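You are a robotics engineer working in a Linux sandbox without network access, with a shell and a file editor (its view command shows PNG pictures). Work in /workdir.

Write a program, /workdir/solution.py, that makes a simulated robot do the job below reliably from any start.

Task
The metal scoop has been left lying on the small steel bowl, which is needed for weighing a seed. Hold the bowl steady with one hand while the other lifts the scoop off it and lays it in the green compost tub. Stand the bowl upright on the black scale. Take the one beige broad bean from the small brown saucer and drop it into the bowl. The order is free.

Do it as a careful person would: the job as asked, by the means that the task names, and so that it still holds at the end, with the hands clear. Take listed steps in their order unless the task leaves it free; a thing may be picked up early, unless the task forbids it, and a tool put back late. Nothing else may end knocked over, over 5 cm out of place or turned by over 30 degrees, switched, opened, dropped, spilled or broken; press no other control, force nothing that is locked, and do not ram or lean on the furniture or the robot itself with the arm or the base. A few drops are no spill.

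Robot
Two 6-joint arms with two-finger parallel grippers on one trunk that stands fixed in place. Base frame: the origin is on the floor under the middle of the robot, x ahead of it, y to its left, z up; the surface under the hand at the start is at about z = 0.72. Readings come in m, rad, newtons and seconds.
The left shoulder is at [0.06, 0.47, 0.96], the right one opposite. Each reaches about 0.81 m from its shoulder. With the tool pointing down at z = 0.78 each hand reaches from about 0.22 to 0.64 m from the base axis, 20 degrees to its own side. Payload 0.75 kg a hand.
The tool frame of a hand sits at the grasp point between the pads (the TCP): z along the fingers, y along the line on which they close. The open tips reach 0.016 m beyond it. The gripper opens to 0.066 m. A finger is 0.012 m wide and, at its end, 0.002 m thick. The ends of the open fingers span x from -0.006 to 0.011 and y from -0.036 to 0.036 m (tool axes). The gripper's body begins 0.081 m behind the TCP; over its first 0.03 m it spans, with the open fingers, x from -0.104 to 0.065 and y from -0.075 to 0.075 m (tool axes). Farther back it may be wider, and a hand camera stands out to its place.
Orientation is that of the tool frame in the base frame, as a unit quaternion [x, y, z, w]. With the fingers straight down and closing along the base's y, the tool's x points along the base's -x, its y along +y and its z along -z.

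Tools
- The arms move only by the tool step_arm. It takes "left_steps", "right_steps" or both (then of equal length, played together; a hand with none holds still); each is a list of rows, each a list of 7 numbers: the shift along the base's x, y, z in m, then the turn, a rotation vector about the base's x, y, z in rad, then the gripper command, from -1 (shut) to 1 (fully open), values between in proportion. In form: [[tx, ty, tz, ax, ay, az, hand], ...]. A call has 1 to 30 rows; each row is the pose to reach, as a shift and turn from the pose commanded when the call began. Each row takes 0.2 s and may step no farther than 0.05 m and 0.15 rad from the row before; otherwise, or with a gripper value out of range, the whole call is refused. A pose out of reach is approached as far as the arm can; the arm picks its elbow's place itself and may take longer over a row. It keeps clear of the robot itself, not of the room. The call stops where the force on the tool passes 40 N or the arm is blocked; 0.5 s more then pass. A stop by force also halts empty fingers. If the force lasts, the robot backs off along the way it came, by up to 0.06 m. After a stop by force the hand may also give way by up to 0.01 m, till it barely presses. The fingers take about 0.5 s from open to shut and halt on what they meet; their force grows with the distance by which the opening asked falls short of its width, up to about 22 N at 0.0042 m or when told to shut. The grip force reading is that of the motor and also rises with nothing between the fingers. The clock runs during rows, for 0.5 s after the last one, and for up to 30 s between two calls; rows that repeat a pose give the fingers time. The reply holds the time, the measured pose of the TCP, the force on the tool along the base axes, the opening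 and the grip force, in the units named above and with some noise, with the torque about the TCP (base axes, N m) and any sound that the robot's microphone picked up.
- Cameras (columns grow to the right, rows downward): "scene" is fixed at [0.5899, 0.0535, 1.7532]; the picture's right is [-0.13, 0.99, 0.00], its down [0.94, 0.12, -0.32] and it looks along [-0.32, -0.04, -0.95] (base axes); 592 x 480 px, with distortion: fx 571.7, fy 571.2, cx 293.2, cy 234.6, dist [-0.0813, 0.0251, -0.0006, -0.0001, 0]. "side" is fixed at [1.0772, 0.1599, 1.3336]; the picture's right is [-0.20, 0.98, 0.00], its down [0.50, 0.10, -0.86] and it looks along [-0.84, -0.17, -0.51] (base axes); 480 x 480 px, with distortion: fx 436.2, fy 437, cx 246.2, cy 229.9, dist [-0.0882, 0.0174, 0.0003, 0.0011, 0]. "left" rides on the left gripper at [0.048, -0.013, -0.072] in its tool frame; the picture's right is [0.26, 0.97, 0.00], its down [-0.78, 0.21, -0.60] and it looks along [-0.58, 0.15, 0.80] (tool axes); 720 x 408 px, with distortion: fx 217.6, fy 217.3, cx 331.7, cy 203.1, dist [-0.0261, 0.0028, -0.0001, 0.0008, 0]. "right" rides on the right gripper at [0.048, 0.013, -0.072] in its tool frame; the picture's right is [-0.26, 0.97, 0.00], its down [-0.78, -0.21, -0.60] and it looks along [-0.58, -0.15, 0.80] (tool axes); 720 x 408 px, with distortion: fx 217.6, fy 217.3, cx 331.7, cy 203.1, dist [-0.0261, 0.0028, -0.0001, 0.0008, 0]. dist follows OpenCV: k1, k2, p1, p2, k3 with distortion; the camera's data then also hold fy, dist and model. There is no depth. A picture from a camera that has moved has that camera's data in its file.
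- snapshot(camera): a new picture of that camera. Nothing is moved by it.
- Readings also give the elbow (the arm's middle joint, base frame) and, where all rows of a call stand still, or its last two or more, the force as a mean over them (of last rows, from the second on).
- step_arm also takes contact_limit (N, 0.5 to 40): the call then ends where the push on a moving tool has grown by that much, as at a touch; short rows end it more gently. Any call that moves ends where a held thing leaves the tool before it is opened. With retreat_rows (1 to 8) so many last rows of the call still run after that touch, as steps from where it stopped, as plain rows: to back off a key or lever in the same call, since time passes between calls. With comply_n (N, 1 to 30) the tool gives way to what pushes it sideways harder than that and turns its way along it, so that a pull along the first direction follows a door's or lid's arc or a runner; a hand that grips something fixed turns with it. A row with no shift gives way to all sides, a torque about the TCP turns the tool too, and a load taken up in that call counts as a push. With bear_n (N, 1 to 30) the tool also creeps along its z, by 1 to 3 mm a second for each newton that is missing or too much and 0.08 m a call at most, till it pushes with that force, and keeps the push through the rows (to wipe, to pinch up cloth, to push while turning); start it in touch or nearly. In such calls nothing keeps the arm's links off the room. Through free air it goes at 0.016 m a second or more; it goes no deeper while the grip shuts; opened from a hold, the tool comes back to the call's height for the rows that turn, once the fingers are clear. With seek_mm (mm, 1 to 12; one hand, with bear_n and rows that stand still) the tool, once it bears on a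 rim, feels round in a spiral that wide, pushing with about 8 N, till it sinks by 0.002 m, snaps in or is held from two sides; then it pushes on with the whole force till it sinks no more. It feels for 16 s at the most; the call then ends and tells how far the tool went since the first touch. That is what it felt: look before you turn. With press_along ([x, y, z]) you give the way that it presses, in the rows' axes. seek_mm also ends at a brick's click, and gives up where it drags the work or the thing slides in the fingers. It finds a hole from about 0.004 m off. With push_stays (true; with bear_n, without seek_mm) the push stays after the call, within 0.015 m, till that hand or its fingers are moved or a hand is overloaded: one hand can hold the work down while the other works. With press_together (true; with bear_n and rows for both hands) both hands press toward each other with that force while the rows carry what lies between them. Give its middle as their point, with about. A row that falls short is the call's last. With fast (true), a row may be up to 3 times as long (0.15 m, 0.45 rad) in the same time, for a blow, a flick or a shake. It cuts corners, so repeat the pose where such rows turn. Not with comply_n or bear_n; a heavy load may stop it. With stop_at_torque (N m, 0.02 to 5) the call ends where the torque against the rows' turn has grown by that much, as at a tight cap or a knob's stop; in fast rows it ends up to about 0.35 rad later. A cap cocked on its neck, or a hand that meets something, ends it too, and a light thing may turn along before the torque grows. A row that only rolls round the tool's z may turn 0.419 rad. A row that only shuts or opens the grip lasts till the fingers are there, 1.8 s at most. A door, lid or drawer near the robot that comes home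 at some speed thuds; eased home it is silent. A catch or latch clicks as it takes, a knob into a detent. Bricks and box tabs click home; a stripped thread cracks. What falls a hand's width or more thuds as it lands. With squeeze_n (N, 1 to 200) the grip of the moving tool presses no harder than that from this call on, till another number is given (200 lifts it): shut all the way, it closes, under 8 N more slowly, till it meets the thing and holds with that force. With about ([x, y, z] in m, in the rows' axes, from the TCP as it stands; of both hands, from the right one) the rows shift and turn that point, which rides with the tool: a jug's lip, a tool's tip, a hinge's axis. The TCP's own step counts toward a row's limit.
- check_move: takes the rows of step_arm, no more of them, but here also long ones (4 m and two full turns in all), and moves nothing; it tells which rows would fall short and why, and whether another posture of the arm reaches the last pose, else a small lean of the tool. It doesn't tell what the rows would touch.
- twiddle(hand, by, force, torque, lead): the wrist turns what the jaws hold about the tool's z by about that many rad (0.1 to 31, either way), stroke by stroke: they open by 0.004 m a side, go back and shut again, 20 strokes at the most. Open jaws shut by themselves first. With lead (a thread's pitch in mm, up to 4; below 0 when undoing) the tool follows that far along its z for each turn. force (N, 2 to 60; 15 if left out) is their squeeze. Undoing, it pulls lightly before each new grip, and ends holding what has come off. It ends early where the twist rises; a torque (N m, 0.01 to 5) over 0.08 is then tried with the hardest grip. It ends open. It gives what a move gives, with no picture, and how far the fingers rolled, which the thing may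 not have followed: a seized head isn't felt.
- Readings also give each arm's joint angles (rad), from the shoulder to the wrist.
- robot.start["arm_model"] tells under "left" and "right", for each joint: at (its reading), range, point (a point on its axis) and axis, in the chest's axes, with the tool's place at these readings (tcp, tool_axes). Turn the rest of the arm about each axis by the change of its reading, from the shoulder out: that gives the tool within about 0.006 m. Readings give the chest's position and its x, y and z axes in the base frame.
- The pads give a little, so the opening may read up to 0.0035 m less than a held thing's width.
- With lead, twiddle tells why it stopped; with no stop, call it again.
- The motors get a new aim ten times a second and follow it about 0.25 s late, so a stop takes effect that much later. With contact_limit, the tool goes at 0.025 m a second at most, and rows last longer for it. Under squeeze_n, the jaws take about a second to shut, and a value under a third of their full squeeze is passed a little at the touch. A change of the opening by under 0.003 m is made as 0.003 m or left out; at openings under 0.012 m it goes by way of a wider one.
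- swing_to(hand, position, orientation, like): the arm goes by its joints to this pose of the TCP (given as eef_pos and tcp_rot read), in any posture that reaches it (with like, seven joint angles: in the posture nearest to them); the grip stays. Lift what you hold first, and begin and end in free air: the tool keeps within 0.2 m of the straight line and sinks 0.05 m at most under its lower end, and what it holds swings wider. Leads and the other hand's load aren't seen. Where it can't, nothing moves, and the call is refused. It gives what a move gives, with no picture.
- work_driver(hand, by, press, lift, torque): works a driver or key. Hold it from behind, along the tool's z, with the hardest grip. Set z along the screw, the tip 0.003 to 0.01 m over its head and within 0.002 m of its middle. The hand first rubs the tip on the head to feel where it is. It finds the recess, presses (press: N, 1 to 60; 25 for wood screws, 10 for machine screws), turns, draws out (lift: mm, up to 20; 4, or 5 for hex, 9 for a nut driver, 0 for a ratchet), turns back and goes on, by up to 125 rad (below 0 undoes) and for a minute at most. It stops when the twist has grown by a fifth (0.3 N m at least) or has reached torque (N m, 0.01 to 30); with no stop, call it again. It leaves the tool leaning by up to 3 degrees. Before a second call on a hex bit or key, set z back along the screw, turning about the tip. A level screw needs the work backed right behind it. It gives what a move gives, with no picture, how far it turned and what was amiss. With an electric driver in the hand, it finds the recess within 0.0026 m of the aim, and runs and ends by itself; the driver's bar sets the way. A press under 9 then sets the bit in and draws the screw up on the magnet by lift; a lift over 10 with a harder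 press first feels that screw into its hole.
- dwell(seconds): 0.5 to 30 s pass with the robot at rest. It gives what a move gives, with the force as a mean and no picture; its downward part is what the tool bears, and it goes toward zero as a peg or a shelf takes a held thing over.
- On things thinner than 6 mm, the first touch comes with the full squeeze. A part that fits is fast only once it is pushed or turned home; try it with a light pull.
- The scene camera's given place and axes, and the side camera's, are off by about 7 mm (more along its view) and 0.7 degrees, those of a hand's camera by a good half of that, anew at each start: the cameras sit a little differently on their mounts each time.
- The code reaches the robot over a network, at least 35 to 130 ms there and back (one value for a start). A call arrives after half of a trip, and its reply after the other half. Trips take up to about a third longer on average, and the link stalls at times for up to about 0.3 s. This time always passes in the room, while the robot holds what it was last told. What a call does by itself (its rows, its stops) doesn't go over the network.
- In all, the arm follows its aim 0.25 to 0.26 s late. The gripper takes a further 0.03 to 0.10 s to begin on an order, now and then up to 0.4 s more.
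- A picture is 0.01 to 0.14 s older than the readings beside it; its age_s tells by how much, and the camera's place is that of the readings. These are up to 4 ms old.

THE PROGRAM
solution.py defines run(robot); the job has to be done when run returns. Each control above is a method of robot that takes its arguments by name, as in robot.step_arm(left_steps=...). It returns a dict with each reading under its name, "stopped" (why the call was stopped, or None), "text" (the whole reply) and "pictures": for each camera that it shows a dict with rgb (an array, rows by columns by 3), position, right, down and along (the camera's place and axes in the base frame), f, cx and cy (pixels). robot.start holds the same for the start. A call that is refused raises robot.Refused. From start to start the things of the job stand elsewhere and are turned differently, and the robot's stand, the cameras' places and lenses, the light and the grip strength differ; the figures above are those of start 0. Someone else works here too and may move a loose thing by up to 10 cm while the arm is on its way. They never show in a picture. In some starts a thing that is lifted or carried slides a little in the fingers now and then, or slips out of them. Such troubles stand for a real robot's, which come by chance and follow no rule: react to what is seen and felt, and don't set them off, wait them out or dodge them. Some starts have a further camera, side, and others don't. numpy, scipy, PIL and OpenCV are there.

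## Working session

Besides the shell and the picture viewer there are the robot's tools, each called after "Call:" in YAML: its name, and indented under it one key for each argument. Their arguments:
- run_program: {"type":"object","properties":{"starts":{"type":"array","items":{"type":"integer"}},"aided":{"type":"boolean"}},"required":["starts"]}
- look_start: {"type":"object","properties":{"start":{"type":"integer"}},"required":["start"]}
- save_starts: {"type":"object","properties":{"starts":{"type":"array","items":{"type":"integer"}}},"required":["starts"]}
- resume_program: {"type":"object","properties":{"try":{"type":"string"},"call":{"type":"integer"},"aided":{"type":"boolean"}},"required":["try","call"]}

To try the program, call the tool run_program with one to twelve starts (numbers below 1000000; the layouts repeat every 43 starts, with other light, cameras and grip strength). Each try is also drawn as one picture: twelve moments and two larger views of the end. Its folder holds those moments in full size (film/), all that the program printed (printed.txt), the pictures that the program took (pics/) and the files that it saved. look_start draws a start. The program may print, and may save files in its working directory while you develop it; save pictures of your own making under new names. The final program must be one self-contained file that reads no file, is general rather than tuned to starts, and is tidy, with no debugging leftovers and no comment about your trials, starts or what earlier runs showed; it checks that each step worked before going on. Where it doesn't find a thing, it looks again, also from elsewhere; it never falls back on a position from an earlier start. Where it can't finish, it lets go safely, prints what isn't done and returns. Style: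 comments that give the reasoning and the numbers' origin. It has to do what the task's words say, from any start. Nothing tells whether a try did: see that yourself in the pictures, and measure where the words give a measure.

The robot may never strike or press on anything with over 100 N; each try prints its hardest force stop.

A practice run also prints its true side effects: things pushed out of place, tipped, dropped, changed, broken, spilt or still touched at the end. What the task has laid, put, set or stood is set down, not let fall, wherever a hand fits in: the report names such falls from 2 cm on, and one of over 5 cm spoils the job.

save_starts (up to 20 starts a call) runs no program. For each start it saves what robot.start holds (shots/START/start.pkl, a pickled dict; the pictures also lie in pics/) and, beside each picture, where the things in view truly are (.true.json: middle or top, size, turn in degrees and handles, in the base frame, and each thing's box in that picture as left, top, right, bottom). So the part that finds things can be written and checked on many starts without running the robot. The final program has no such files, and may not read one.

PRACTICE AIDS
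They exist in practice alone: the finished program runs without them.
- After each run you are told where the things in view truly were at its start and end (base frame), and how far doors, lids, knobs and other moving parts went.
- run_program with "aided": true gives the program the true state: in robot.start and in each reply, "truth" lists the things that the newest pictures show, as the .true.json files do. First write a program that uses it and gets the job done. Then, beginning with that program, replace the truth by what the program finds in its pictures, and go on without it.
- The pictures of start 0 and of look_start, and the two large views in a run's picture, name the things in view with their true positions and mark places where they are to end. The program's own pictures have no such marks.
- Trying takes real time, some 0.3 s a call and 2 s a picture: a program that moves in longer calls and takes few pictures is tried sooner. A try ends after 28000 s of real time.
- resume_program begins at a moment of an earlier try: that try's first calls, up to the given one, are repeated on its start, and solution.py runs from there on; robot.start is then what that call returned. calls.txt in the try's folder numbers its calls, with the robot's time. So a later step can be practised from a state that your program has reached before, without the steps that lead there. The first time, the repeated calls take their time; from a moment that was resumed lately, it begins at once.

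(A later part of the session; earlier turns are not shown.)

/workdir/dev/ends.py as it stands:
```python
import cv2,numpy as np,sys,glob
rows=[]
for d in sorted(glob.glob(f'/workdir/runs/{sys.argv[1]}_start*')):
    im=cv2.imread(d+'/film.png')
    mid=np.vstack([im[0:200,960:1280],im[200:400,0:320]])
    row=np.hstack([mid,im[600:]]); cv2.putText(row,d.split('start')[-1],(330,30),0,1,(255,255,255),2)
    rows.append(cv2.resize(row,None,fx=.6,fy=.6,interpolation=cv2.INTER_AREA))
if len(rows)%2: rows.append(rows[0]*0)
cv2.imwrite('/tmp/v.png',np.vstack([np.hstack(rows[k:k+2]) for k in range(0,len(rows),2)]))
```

View /tmp/v.png

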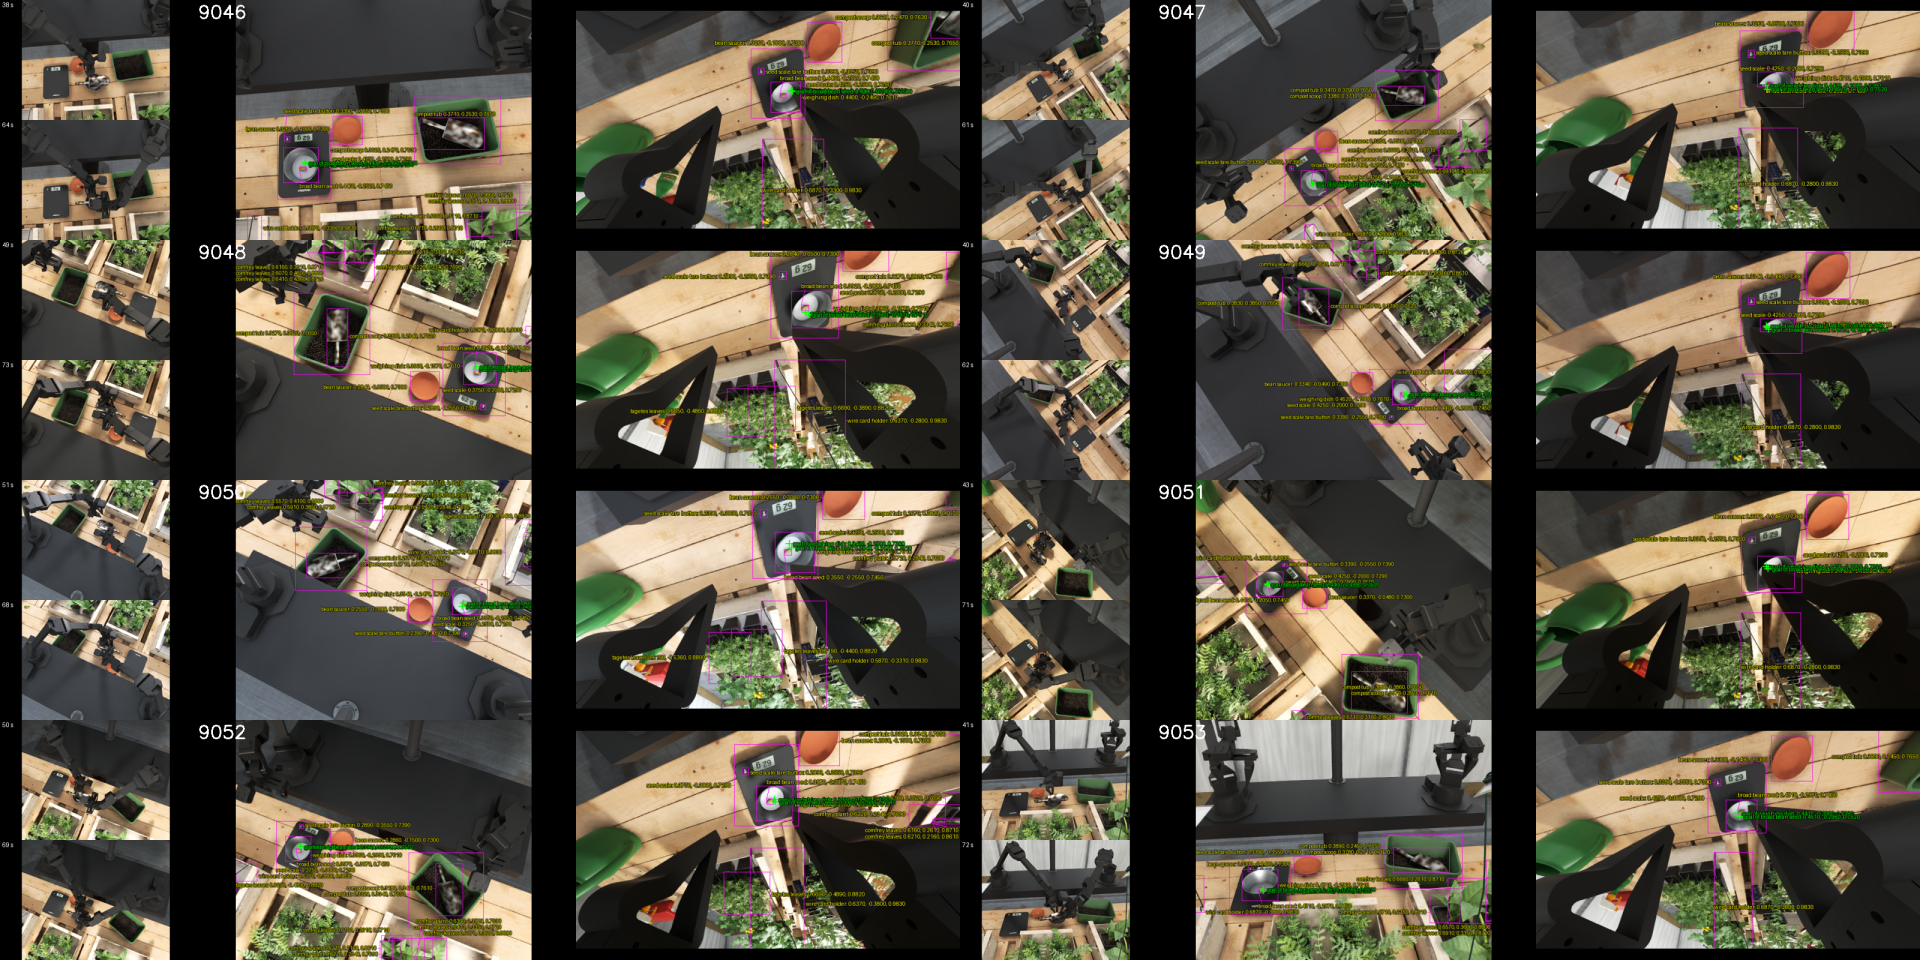

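Call:
run_program:
  starts: [9054,9055,9056,9057,9058,9059,9060,9061]

```text
start 9054: the program ran to its end; ended at 249 s after 147 calls; force stops 0; side effects: none; picture: runs/038_start9054/film.png
truly, at the start (base frame, m): weighing dish middle [0.455, 0.0, 0.743], turned -90.0 degrees; compost scoop middle [0.455, -0.009, 0.778], turned -89.0 degrees; compost tub middle [0.4, 0.359, 0.765], turned 101.0 degrees; seed scale pan top [0.443, -0.25, 0.738], turned -90.0 degrees; broad bean seed middle [0.33, -0.1, 0.727], turned -90.0 degrees; bean saucer middle [0.33, -0.1, 0.73], turned -90.0 degrees; comfrey leaves middle [0.671, 0.266, 0.861], turned to 0.0 degrees (shut 0.0, open 75.0); seed scale tare button middle [0.339, -0.305, 0.739], slid to -0.0 (shut 0.0, open 0.002); comfrey leaves middle [0.666, 0.311, 0.871], turned to 0.2 degrees (shut 0.0, open 75.0); seed scale middle [0.425, -0.25, 0.729], turned -90.0 degrees; tansy leaves middle [0.69, 0.032, 0.844], turned to -0.0 degrees (shut 0.0, open 75.0); tansy leaves middle [0.675, -0.02, 0.842], turned to 0.3 degrees (shut 0.0, open 75.0); comfrey plant middle [0.672, 0.284, 0.769], turned -93.0 degrees; tansy plant middle [0.688, 0.007, 0.766], turned -93.0 degrees; comfrey leaves middle [0.657, 0.41, 0.88], turned to 0.6 degrees (shut 0.0, open 75.0)
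truly, at the end (base frame, m): weighing dish middle [0.448, -0.248, 0.761], turned -139.0 degrees; compost scoop middle [0.389, 0.361, 0.761], turned -112.0 degrees; compost tub middle [0.4, 0.359, 0.765], turned 101.0 degrees; seed scale pan top [0.443, -0.25, 0.738], turned -90.0 degrees; broad bean seed middle [0.447, -0.249, 0.745], turned -83.0 degrees; seed scale tare button middle [0.339, -0.305, 0.739], slid to -0.0 (shut 0.0, open 0.002); seed scale middle [0.425, -0.25, 0.729], turned -90.0 degrees; comfrey leaves middle [0.657, 0.41, 0.88], turned to 0.6 degrees (shut 0.0, open 75.0); bean saucer middle [0.334, -0.099, 0.73], turned -90.0 degrees; wire card holder middle [0.687, -0.33, 0.983], turned -90.0 degrees; comfrey leaves middle [0.666, 0.311, 0.871], turned to 0.2 degrees (shut 0.0, open 75.0); comfrey leaves middle [0.671, 0.266, 0.861], turned to 0.0 degrees (shut 0.0, open 75.0); comfrey leaves middle [0.691, 0.385, 0.872], turned to -0.3 degrees (shut 0.0, open 75.0)
truly, parts that move: comfrey leaves turns from 0 (shut) to 75 (open) degrees: 0 at the start, 0 to 0.2 on the way, 0 at the end; seed scale tare button slides from 0 (shut) to 2 (open) mm: -0 at the start, -0 to -0 on the way, -0 at the end; tansy leaves turns from 0 (shut) to 75 (open) degrees: -0 at the start, -0 to 0.3 on the way, -0 at the end; comfrey leaves turns from 0 (shut) to 75 (open) degrees: 0.6 at the start, -0.3 to 0.6 on the way, -0.3 at the end; tansy leaves turns from 0 (shut) to 75 (open) degrees: 0.1 at the start, 0 to 0.1 on the way, 0 at the end; tagetes leaves turns from 0 (shut) to 75 (open) degrees: 0.1 at the start, 0.1 to 0.1 on the way, 0.1 at the end; comfrey leaves turns from 0 (shut) to 75 (open) degrees: 0 at the start, 0 to 0.6 on the way, 0.6 at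 the end; tansy leaves turns from 0 (shut) to 75 (open) degrees: 0.3 at the start, 0.3 to 0.3 on the way, 0.3 at the end
Done.

start 9055: the program ran to its end; ended at 245 s after 152 calls; force stops 0; side effects: none; picture: runs/038_start9055/film.png
truly, at the start (base frame, m): weighing dish middle [0.455, -0.05, 0.743], turned -90.0 degrees; compost scoop middle [0.455, -0.059, 0.778], turned -89.0 degrees; compost tub middle [0.347, 0.321, 0.765], turned 114.0 degrees; seed scale pan top [0.443, -0.3, 0.738], turned -90.0 degrees; broad bean seed middle [0.33, -0.15, 0.727], turned -90.0 degrees; seed scale middle [0.425, -0.3, 0.729], turned -90.0 degrees; seed scale tare button middle [0.339, -0.355, 0.739], slid to -0.0 (shut 0.0, open 0.002); bean saucer middle [0.33, -0.15, 0.73], turned -90.0 degrees; wire card holder middle [0.687, -0.38, 0.983], turned -90.0 degrees; tansy leaves middle [0.715, -0.191, 0.844], turned to 0.1 degrees (shut 0.0, open 75.0); tansy leaves middle [0.674, -0.07, 0.842], turned to 0.3 degrees (shut 0.0, open 75.0); tansy leaves middle [0.716, -0.139, 0.831], turned to 0.0 degrees (shut 0.0, open 75.0); tagetes leaves middle [0.719, -0.489, 0.882], turned to 0.1 degrees (shut 0.0, open 75.0); tansy plant middle [0.718, -0.169, 0.766], turned -86.0 degrees; comfrey leaves middle [0.671, 0.216, 0.861], turned to 0.0 degrees (shut 0.0, open 75.0); comfrey leaves middle [0.666, 0.261, 0.871], turned to 0.2 degrees (shut 0.0, open 75.0)
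truly, at the end (base frame, m): weighing dish middle [0.449, -0.295, 0.761], turned -129.0 degrees; compost scoop middle [0.332, 0.324, 0.762], turned -98.0 degrees; compost tub middle [0.347, 0.321, 0.765], turned 114.0 degrees; seed scale pan top [0.443, -0.3, 0.738], turned -90.0 degrees; broad bean seed middle [0.446, -0.295, 0.745], turned -76.0 degrees; seed scale tare button middle [0.339, -0.355, 0.739], slid to -0.0 (shut 0.0, open 0.002); seed scale middle [0.425, -0.3, 0.729], turned -90.0 degrees; bean saucer middle [0.325, -0.147, 0.73], turned -90.0 degrees; comfrey leaves middle [0.657, 0.36, 0.88], turned to 0.6 degrees (shut 0.0, open 75.0); wire card holder middle [0.687, -0.38, 0.983], turned -90.0 degrees; comfrey leaves middle [0.666, 0.261, 0.871], turned to 0.2 degrees (shut 0.0, open 75.0); comfrey leaves middle [0.691, 0.335, 0.872], turned to -0.3 degrees (shut 0.0, open 75.0); comfrey leaves middle [0.671, 0.216, 0.861], turned to 0.0 degrees (shut 0.0, open 75.0)
truly, parts that move: seed scale tare button slides from 0 (shut) to 2 (open) mm: -0 at the start, -0 to -0 on the way, -0 at the end; tansy leaves turns from 0 (shut) to 75 (open) degrees: 0.1 at the start, 0 to 0.1 on the way, 0 at the end; tansy leaves turns from 0 (shut) to 75 (open) degrees: 0.3 at the start, -0 to 0.3 on the way, -0 at the end; tagetes leaves turns from 0 (shut) to 75 (open) degrees: 0.1 at the start, 0.1 to 0.1 on the way, 0.1 at the end; comfrey leaves turns from 0 (shut) to 75 (open) degrees: 0 at the start, 0 to 0.2 on the way, 0 at the end; comfrey leaves turns from 0 (shut) to 75 (open) degrees: 0.6 at the start, 0 to 0.6 on the way, 0.6 at the end; comfrey leaves turns from 0 (shut) to 75 (open) degrees: 0.6 at the start, -0.3 to 0.6 on the way, -0.3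 at the end; tansy leaves turns from 0 (shut) to 75 (open) degrees: 0.3 at the start, 0.3 to 0.3 on the way, 0.3 at the end
Done.

start 9056: the program ran to its end; ended at 259 s after 152 calls; force stops 0; side effects: none; picture: runs/038_start9056/film.png
truly, at the start (base frame, m): weighing dish middle [0.455, 0.05, 0.743], turned -90.0 degrees; compost scoop middle [0.455, 0.04, 0.778], turned -89.0 degrees; compost tub middle [0.336, 0.32, 0.765], turned -86.0 degrees; seed scale pan top [0.443, -0.2, 0.738], turned -90.0 degrees; broad bean seed middle [0.33, -0.05, 0.727], turned -90.0 degrees; seed scale middle [0.425, -0.2, 0.729], turned -90.0 degrees; bean saucer middle [0.33, -0.05, 0.73], turned -90.0 degrees; seed scale tare button middle [0.339, -0.255, 0.739], slid to -0.0 (shut 0.0, open 0.002); tansy leaves middle [0.715, -0.091, 0.844], turned to 0.1 degrees (shut 0.0, open 75.0); tansy leaves middle [0.675, 0.03, 0.842], turned to 0.3 degrees (shut 0.0, open 75.0); comfrey leaves middle [0.671, 0.316, 0.861], turned to 0.0 degrees (shut 0.0, open 75.0); wire card holder middle [0.687, -0.28, 0.983], turned -90.0 degrees; comfrey leaves middle [0.666, 0.361, 0.871], turned to 0.2 degrees (shut 0.0, open 75.0); tansy leaves middle [0.716, -0.039, 0.831], turned to 0.0 degrees (shut 0.0, open 75.0); tansy leaves middle [0.69, 0.082, 0.844], turned to -0.0 degrees (shut 0.0, open 75.0); tansy plant middle [0.718, -0.069, 0.766], turned -86.0 degrees
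truly, at the end (base frame, m): weighing dish middle [0.454, -0.199, 0.761], turned -137.0 degrees; compost scoop middle [0.33, 0.321, 0.762], turned -119.0 degrees; compost tub middle [0.336, 0.32, 0.765], turned -86.0 degrees; seed scale pan top [0.443, -0.2, 0.738], turned -90.0 degrees; broad bean seed middle [0.454, -0.202, 0.745], turned -86.0 degrees; seed scale tare button middle [0.339, -0.255, 0.739], slid to -0.0 (shut 0.0, open 0.002); seed scale middle [0.425, -0.2, 0.729], turned -90.0 degrees; comfrey leaves middle [0.666, 0.361, 0.871], turned to 0.2 degrees (shut 0.0, open 75.0); comfrey leaves middle [0.657, 0.46, 0.88], turned to 0.6 degrees (shut 0.0, open 75.0); wire card holder middle [0.687, -0.28, 0.983], turned -90.0 degrees; comfrey leaves middle [0.671, 0.316, 0.861], turned to 0.0 degrees (shut 0.0, open 75.0); bean saucer middle [0.333, -0.05, 0.73], turned -90.0 degrees; comfrey leaves middle [0.691, 0.435, 0.872], turned to -0.3 degrees (shut 0.0, open 75.0)
truly, parts that move: seed scale tare button slides from 0 (shut) to 2 (open) mm: -0 at the start, -0 to -0 on the way, -0 at the end; tansy leaves turns from 0 (shut) to 75 (open) degrees: 0.1 at the start, 0 to 0.1 on the way, 0 at the end; tansy leaves turns from 0 (shut) to 75 (open) degrees: 0.3 at the start, -0 to 0.3 on the way, -0 at the end; comfrey leaves turns from 0 (shut) to 75 (open) degrees: 0 at the start, 0 to 0.2 on the way, 0 at the end; comfrey leaves turns from 0 (shut) to 75 (open) degrees: 0.2 at the start, 0 to 0.2 on the way, 0.2 at the end; comfrey leaves turns from 0 (shut) to 75 (open) degrees: 0.6 at the start, -0.3 to 0.6 on the way, -0.3 at the end; tagetes leaves turns from 0 (shut) to 75 (open) degrees: 0.1 at the start, 0.1 to 0.1 on the way, 0.1 at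 the end; tansy leaves turns from 0 (shut) to 75 (open) degrees: 0.3 at the start, 0.3 to 0.3 on the way, 0.3 at the end
Done.

start 9057: the program ran to its end; ended at 277 s after 166 calls; force stops 0; side effects: none; picture: runs/038_start9057/film.png
truly, at the start (base frame, m): weighing dish middle [0.355, 0.0, 0.743], turned -90.0 degrees; compost scoop middle [0.355, -0.009, 0.778], turned -89.0 degrees; compost tub middle [0.304, 0.325, 0.765], turned -90.0 degrees; seed scale pan top [0.343, -0.25, 0.738], turned -90.0 degrees; broad bean seed middle [0.23, -0.1, 0.727], turned -90.0 degrees; seed scale middle [0.325, -0.25, 0.729], turned -90.0 degrees; comfrey leaves middle [0.571, 0.266, 0.861], turned to 0.0 degrees (shut 0.0, open 75.0); wire card holder middle [0.587, -0.33, 0.983], turned -90.0 degrees; bean saucer middle [0.23, -0.1, 0.73], turned -90.0 degrees; tansy leaves middle [0.59, 0.033, 0.844], turned to -0.0 degrees (shut 0.0, open 75.0); comfrey leaves middle [0.566, 0.311, 0.871], turned to 0.2 degrees (shut 0.0, open 75.0); seed scale tare button middle [0.239, -0.305, 0.739], slid to -0.0 (shut 0.0, open 0.002); tansy leaves middle [0.575, -0.02, 0.842], turned to 0.3 degrees (shut 0.0, open 75.0); tansy leaves middle [0.615, -0.141, 0.844], turned to 0.1 degrees (shut 0.0, open 75.0); tansy leaves middle [0.616, -0.088, 0.831], turned to 0.0 degrees (shut 0.0, open 75.0); wire card holder middle [0.707, 0.204, 1.015], turned -91.0 degrees
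truly, at the end (base frame, m): weighing dish middle [0.348, -0.247, 0.761], turned -138.0 degrees; compost scoop middle [0.3, 0.331, 0.762], turned -121.0 degrees; compost tub middle [0.304, 0.325, 0.765], turned -90.0 degrees; seed scale pan top [0.343, -0.25, 0.738], turned -90.0 degrees; broad bean seed middle [0.359, -0.252, 0.745], turned -93.0 degrees; wire card holder middle [0.587, -0.33, 0.983], turned -90.0 degrees; seed scale tare button middle [0.239, -0.305, 0.739], slid to -0.0 (shut 0.0, open 0.002); comfrey leaves middle [0.557, 0.41, 0.88], turned to 0.6 degrees (shut 0.0, open 75.0); comfrey leaves middle [0.566, 0.311, 0.871], turned to 0.2 degrees (shut 0.0, open 75.0); seed scale middle [0.325, -0.25, 0.729], turned -90.0 degrees; comfrey leaves middle [0.571, 0.266, 0.861], turned to 0.0 degrees (shut 0.0, open 75.0); comfrey leaves middle [0.591, 0.386, 0.872], turned to -0.3 degrees (shut 0.0, open 75.0); tagetes leaves middle [0.619, -0.439, 0.882], turned to 0.1 degrees (shut 0.0, open 75.0); comfrey plant middle [0.572, 0.284, 0.769], turned -93.0 degrees; comfrey plant middle [0.58, 0.402, 0.769], turned -87.0 degrees; bean saucer middle [0.256, -0.1, 0.73], turned -92.0 degrees
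truly, parts that move: comfrey leaves turns from 0 (shut) to 75 (open) degrees: 0 at the start, 0 to 0.2 on the way, 0 at the end; tansy leaves turns from 0 (shut) to 75 (open) degrees: -0 at the start, -0 to 0.3 on the way, 0.3 at the end; seed scale tare button slides from 0 (shut) to 2 (open) mm: -0 at the start, -0 to -0 on the way, -0 at the end; tansy leaves turns from 0 (shut) to 75 (open) degrees: 0.1 at the start, 0 to 0.1 on the way, 0 at the end; comfrey leaves turns from 0 (shut) to 75 (open) degrees: 0.6 at the start, -0.3 to 0.6 on the way, -0.3 at the end; tagetes leaves turns from 0 (shut) to 75 (open) degrees: 0.1 at the start, 0.1 to 0.1 on the way, 0.1 at the end; tagetes leaves turns from 0 (shut) to 75 (open) degrees: 0.1 at the start, 0.1 to 0.1 on the way, 0.1 at the end; tagetes leaves turns from 0 (shut) to 75 (open) degrees: -0 at the start, -0 to -0 on the way, -0 at the end
Done.

start 9058: the program ran to its end; ended at 231 s after 143 calls; force stops 0; side effects: none; picture: runs/038_start9058/film.png
truly, at the start (base frame, m): weighing dish middle [0.405, -0.05, 0.743], turned -90.0 degrees; compost scoop middle [0.405, -0.06, 0.778], turned -89.0 degrees; compost tub middle [0.361, 0.288, 0.765], turned -72.0 degrees; seed scale pan top [0.393, -0.3, 0.738], turned -90.0 degrees; broad bean seed middle [0.28, -0.15, 0.727], turned -90.0 degrees; seed scale middle [0.375, -0.3, 0.729], turned -90.0 degrees; seed scale tare button middle [0.289, -0.355, 0.739], slid to -0.0 (shut 0.0, open 0.002); wire card holder middle [0.637, -0.38, 0.983], turned -90.0 degrees; bean saucer middle [0.28, -0.15, 0.73], turned -90.0 degrees; comfrey leaves middle [0.621, 0.216, 0.861], turned to 0.0 degrees (shut 0.0, open 75.0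); tansy leaves middle [0.665, -0.191, 0.844], turned to 0.1 degrees (shut 0.0, open 75.0); comfrey leaves middle [0.616, 0.261, 0.871], turned to 0.2 degrees (shut 0.0, open 75.0); tansy leaves middle [0.624, -0.07, 0.842], turned to 0.3 degrees (shut 0.0, open 75.0); tansy leaves middle [0.666, -0.139, 0.831], turned to 0.0 degrees (shut 0.0, open 75.0); tansy leaves middle [0.64, -0.018, 0.844], turned to -0.0 degrees (shut 0.0, open 75.0); comfrey leaves middle [0.607, 0.36, 0.88], turned to 0.6 degrees (shut 0.0, open 75.0)
truly, at the end (base frame, m): weighing dish middle [0.396, -0.298, 0.761], turned -135.0 degrees; compost scoop middle [0.354, 0.298, 0.762], turned -106.0 degrees; compost tub middle [0.361, 0.288, 0.765], turned -72.0 degrees; seed scale pan top [0.393, -0.3, 0.738], turned -90.0 degrees; broad bean seed middle [0.394, -0.296, 0.745], turned -75.0 degrees; seed scale tare button middle [0.289, -0.355, 0.739], slid to -0.0 (shut 0.0, open 0.002); seed scale middle [0.375, -0.3, 0.729], turned -90.0 degrees; wire card holder middle [0.637, -0.38, 0.983], turned -90.0 degrees; comfrey leaves middle [0.607, 0.36, 0.88], turned to 0.6 degrees (shut 0.0, open 75.0); comfrey leaves middle [0.616, 0.261, 0.871], turned to 0.2 degrees (shut 0.0, open 75.0); bean saucer middle [0.281, -0.148, 0.73], turned -90.0 degrees; comfrey leaves middle [0.641, 0.335, 0.872], turned to -0.3 degrees (shut 0.0, open 75.0); comfrey leaves middle [0.621, 0.216, 0.861], turned to 0.0 degrees (shut 0.0, open 75.0); tagetes leaves middle [0.669, -0.489, 0.882], turned to 0.1 degrees (shut 0.0, open 75.0); comfrey plant middle [0.63, 0.352, 0.769], turned -87.0 degrees
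truly, parts that move: seed scale tare button slides from 0 (shut) to 2 (open) mm: -0 at the start, -0 to -0 on the way, -0 at the end; comfrey leaves turns from 0 (shut) to 75 (open) degrees: 0 at the start, 0 to 0.2 on the way, 0 at the end; tansy leaves turns from 0 (shut) to 75 (open) degrees: 0.1 at the start, 0 to 0.1 on the way, 0 at the end; tansy leaves turns from 0 (shut) to 75 (open) degrees: 0.3 at the start, -0 to 0.3 on the way, 0.3 at the end; comfrey leaves turns from 0 (shut) to 75 (open) degrees: 0.6 at the start, -0.3 to 0.6 on the way, -0.3 at the end; tagetes leaves turns from 0 (shut) to 75 (open) degrees: 0.1 at the start, 0.1 to 0.1 on the way, 0.1 at the end; comfrey leaves turns from 0 (shut) to 75 (open) degrees: 0.6 at the start, 0 to 0.6 on the way, 0.6 at the end; tansy leaves turns from 0 (shut) to 75 (open) degrees: 0.3 at the start, 0.3 to 0.3 on the way, 0.3 at the end
Done.

start 9059: the program ran to its end; ended at 245 s after 148 calls; force stops 0; side effects: none; picture: runs/038_start9059/film.png
truly, at the start (base frame, m): weighing dish middle [0.405, 0.0, 0.743], turned -90.0 degrees; compost scoop middle [0.405, -0.009, 0.778], turned -89.0 degrees; compost tub middle [0.29, 0.363, 0.765], turned -82.0 degrees; seed scale pan top [0.393, -0.25, 0.738], turned -90.0 degrees; broad bean seed middle [0.28, -0.1, 0.727], turned -90.0 degrees; bean saucer middle [0.28, -0.1, 0.73], turned -90.0 degrees; seed scale middle [0.375, -0.25, 0.729], turned -90.0 degrees; seed scale tare button middle [0.289, -0.305, 0.739], slid to -0.0 (shut 0.0, open 0.002); wire card holder middle [0.637, -0.33, 0.983], turned -90.0 degrees; comfrey leaves middle [0.621, 0.266, 0.861], turned to 0.0 degrees (shut 0.0, open 75.0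); comfrey leaves middle [0.616, 0.311, 0.871], turned to 0.2 degrees (shut 0.0, open 75.0); tansy leaves middle [0.64, 0.033, 0.844], turned to -0.0 degrees (shut 0.0, open 75.0); tansy leaves middle [0.625, -0.02, 0.842], turned to 0.3 degrees (shut 0.0, open 75.0); tansy leaves middle [0.665, -0.141, 0.844], turned to 0.1 degrees (shut 0.0, open 75.0); tansy leaves middle [0.666, -0.088, 0.831], turned to 0.0 degrees (shut 0.0, open 75.0); comfrey leaves middle [0.607, 0.41, 0.88], turned to 0.6 degrees (shut 0.0, open 75.0)
truly, at the end (base frame, m): weighing dish middle [0.399, -0.244, 0.761], turned -132.0 degrees; compost scoop middle [0.292, 0.364, 0.762], turned -113.0 degrees; compost tub middle [0.29, 0.363, 0.765], turned -82.0 degrees; seed scale pan top [0.393, -0.25, 0.738], turned -90.0 degrees; broad bean seed middle [0.396, -0.249, 0.745], turned -80.0 degrees; seed scale tare button middle [0.289, -0.305, 0.739], slid to -0.0 (shut 0.0, open 0.002); seed scale middle [0.375, -0.25, 0.729], turned -90.0 degrees; wire card holder middle [0.637, -0.33, 0.983], turned -90.0 degrees; comfrey leaves middle [0.607, 0.41, 0.88], turned to 0.6 degrees (shut 0.0, open 75.0); comfrey leaves middle [0.616, 0.311, 0.871], turned to 0.2 degrees (shut 0.0, open 75.0); comfrey leaves middle [0.621, 0.266, 0.861], turned to 0.0 degrees (shut 0.0, open 75.0); comfrey leaves middle [0.641, 0.386, 0.872], turned to -0.3 degrees (shut 0.0, open 75.0); bean saucer middle [0.284, -0.099, 0.73], turned -90.0 degrees; tagetes leaves middle [0.669, -0.439, 0.882], turned to 0.1 degrees (shut 0.0, open 75.0); comfrey plant middle [0.622, 0.284, 0.769], turned -93.0 degrees; tagetes leaves middle [0.665, -0.536, 0.88], turned to -0.0 degrees (shut 0.0, open 75.0)
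truly, parts that move: seed scale tare button slides from 0 (shut) to 2 (open) mm: -0 at the start, -0 to -0 on the way, -0 at the end; comfrey leaves turns from 0 (shut) to 75 (open) degrees: 0 at the start, 0 to 0.2 on the way, 0 at the end; tansy leaves turns from 0 (shut) to 75 (open) degrees: -0 at the start, -0 to 0.3 on the way, 0.3 at the end; tansy leaves turns from 0 (shut) to 75 (open) degrees: 0.1 at the start, 0 to 0.1 on the way, 0 at the end; comfrey leaves turns from 0 (shut) to 75 (open) degrees: 0.6 at the start, -0.3 to 0.6 on the way, -0.3 at the end; tagetes leaves turns from 0 (shut) to 75 (open) degrees: 0.1 at the start, 0.1 to 0.1 on the way, 0.1 at the end; tagetes leaves turns from 0 (shut) to 75 (open) degrees: -0 at the start, -0 to -0 on the way, -0 at the end; tagetes leaves turns from 0 (shut) to 75 (open) degrees: 0.1 at the start, 0.1 to 0.1 on the way, 0.1 at the end
Done.

start 9060: the program ran to its end; ended at 245 s after 149 calls; force stops 0; side effects: none; picture: runs/038_start9060/film.png
truly, at the start (base frame, m): weighing dish middle [0.405, 0.0, 0.743], turned -90.0 degrees; compost scoop middle [0.405, -0.009, 0.778], turned -89.0 degrees; compost tub middle [0.326, 0.339, 0.765], turned 141.0 degrees; seed scale pan top [0.393, -0.25, 0.738], turned -90.0 degrees; broad bean seed middle [0.28, -0.1, 0.727], turned -90.0 degrees; tagetes leaves middle [0.669, -0.439, 0.882], turned to 0.1 degrees (shut 0.0, open 75.0); tagetes leaves middle [0.665, -0.536, 0.88], turned to -0.0 degrees (shut 0.0, open 75.0); wire card holder middle [0.637, -0.33, 0.983], turned -90.0 degrees; tagetes leaves middle [0.681, -0.636, 0.872], turned to 0.1 degrees (shut 0.0, open 75.0); tagetes plant middle [0.671, -0.44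, 0.766], turned -90.0 degrees; tagetes plant middle [0.663, -0.538, 0.766], turned -90.0 degrees; tagetes leaves middle [0.769, -0.499, 0.886], turned to 0.1 degrees (shut 0.0, open 75.0); tagetes leaves middle [0.764, -0.41, 0.887], turned to -0.0 degrees (shut 0.0, open 75.0); tagetes crate middle [0.678, -0.518, 0.783], turned -90.0 degrees; tagetes leaves middle [0.764, -0.588, 0.866], turned to 0.1 degrees (shut 0.0, open 75.0); tagetes plant middle [0.683, -0.64, 0.766], turned -90.0 degrees
truly, at the end (base frame, m): weighing dish middle [0.404, -0.25, 0.761], turned -135.0 degrees; compost scoop middle [0.317, 0.335, 0.761], turned -73.0 degrees; compost tub middle [0.326, 0.339, 0.765], turned 141.0 degrees; seed scale pan top [0.393, -0.25, 0.738], turned -90.0 degrees; broad bean seed middle [0.404, -0.252, 0.745], turned -84.0 degrees; seed scale tare button middle [0.289, -0.305, 0.739], slid to -0.0 (shut 0.0, open 0.002); seed scale middle [0.375, -0.25, 0.729], turned -90.0 degrees; comfrey leaves middle [0.607, 0.41, 0.88], turned to 0.6 degrees (shut 0.0, open 75.0); wire card holder middle [0.637, -0.33, 0.983], turned -90.0 degrees; comfrey leaves middle [0.616, 0.311, 0.871], turned to 0.2 degrees (shut 0.0, open 75.0); comfrey leaves middle [0.621, 0.266, 0.861], turned to 0.0 degrees (shut 0.0, open 75.0); comfrey leaves middle [0.641, 0.386, 0.872], turned to -0.3 degrees (shut 0.0, open 75.0); bean saucer middle [0.284, -0.099, 0.73], turned -90.0 degrees; tagetes leaves middle [0.669, -0.439, 0.882], turned to 0.1 degrees (shut 0.0, open 75.0); comfrey plant middle [0.622, 0.284, 0.769], turned -93.0 degrees; comfrey plant middle [0.63, 0.402, 0.769], turned -87.0 degrees
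truly, parts that move: tagetes leaves turns from 0 (shut) to 75 (open) degrees: 0.1 at the start, 0.1 to 0.1 on the way, 0.1 at the end; tagetes leaves turns from 0 (shut) to 75 (open) degrees: -0 at the start, -0 to -0 on the way, -0 at the end; tagetes leaves turns from 0 (shut) to 75 (open) degrees: 0.1 at the start, 0.1 to 0.1 on the way, 0.1 at the end; tagetes leaves turns from 0 (shut) to 75 (open) degrees: 0.1 at the start, 0.1 to 0.1 on the way, 0.1 at the end; tagetes leaves turns from 0 (shut) to 75 (open) degrees: -0 at the start, -0 to -0 on the way, -0 at the end; tagetes leaves turns from 0 (shut) to 75 (open) degrees: 0.1 at the start, 0.1 to 0.1 on the way, 0.1 at the end; seed scale tare button slides from 0 (shut) to 2 (open) mm: -0 at the start, -0 to -0 on the way, -0 at the end; comfrey leaves turns from 0 (shut) to 75 (open) degrees: 0.6 at the start, -0.3 to 0.6 on the way, -0.3 at the end
Done.

start 9061: the program ran to its end; ended at 268 s after 156 calls; force stops 0; side effects: none; picture: runs/038_start9061/film.png
truly, at the start (base frame, m): weighing dish middle [0.455, -0.05, 0.743], turned -90.0 degrees; compost scoop middle [0.455, -0.06, 0.778], turned -89.0 degrees; compost tub middle [0.374, 0.254, 0.765], turned -13.0 degrees; seed scale pan top [0.443, -0.3, 0.738], turned -90.0 degrees; broad bean seed middle [0.33, -0.15, 0.727], turned -90.0 degrees; bean saucer middle [0.33, -0.15, 0.73], turned -90.0 degrees; seed scale middle [0.425, -0.3, 0.729], turned -90.0 degrees; seed scale tare button middle [0.339, -0.355, 0.739], slid to -0.0 (shut 0.0, open 0.002); tansy leaves middle [0.674, -0.07, 0.842], turned to 0.3 degrees (shut 0.0, open 75.0); comfrey leaves middle [0.671, 0.216, 0.861], turned to 0.0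 degrees (shut 0.0, open 75.0); tansy leaves middle [0.715, -0.191, 0.844], turned to 0.1 degrees (shut 0.0, open 75.0); comfrey leaves middle [0.666, 0.261, 0.871], turned to 0.2 degrees (shut 0.0, open 75.0); wire card holder middle [0.687, -0.38, 0.983], turned -90.0 degrees; tansy leaves middle [0.69, -0.018, 0.844], turned to -0.0 degrees (shut 0.0, open 75.0); tansy leaves middle [0.716, -0.139, 0.831], turned to 0.0 degrees (shut 0.0, open 75.0); tansy plant middle [0.718, -0.169, 0.766], turned -86.0 degrees
truly, at the end (base frame, m): weighing dish middle [0.446, -0.296, 0.761], turned -130.0 degrees; compost scoop middle [0.379, 0.254, 0.763], turned -168.0 degrees; compost tub middle [0.374, 0.254, 0.765], turned -13.0 degrees; seed scale pan top [0.443, -0.3, 0.738], turned -90.0 degrees; broad bean seed middle [0.449, -0.297, 0.745], turned -78.0 degrees; seed scale tare button middle [0.339, -0.355, 0.739], slid to -0.0 (shut 0.0, open 0.002); seed scale middle [0.425, -0.3, 0.729], turned -90.0 degrees; bean saucer middle [0.327, -0.15, 0.73], turned -90.0 degrees; comfrey leaves middle [0.657, 0.36, 0.88], turned to 0.6 degrees (shut 0.0, open 75.0); wire card holder middle [0.687, -0.38, 0.983], turned -90.0 degrees; comfrey leaves middle [0.666, 0.261, 0.871], turned to 0.2 degrees (shut 0.0, open 75.0); comfrey leaves middle [0.691, 0.335, 0.872], turned to -0.3 degrees (shut 0.0, open 75.0); comfrey leaves middle [0.671, 0.216, 0.861], turned to 0.0 degrees (shut 0.0, open 75.0)
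truly, parts that move: seed scale tare button slides from 0 (shut) to 2 (open) mm: -0 at the start, -0 to -0 on the way, -0 at the end; tansy leaves turns from 0 (shut) to 75 (open) degrees: 0.3 at the start, -0 to 0.3 on the way, 0.3 at the end; comfrey leaves turns from 0 (shut) to 75 (open) degrees: 0 at the start, 0 to 0.2 on the way, 0 at the end; tansy leaves turns from 0 (shut) to 75 (open) degrees: 0.1 at the start, 0 to 0.1 on the way, 0 at the end; comfrey leaves turns from 0 (shut) to 75 (open) degrees: 0.6 at the start, -0.3 to 0.6 on the way, -0.3 at the end; tagetes leaves turns from 0 (shut) to 75 (open) degrees: 0.1 at the start, 0.1 to 0.1 on the way, 0.1 at the end; comfrey leaves turns from 0 (shut) to 75 (open) degrees: 0.6 at the start, 0 to 0.6 on the way, 0.6 at the end; tansy leaves turns from 0 (shut) to 75 (open) degrees: 0.3 at the start, 0.3 to 0.3 on the way, 0.3 at the end
Done.
```

```bash
cd /workdir && python dev/ends.py 038
```

```text
(no output)
```

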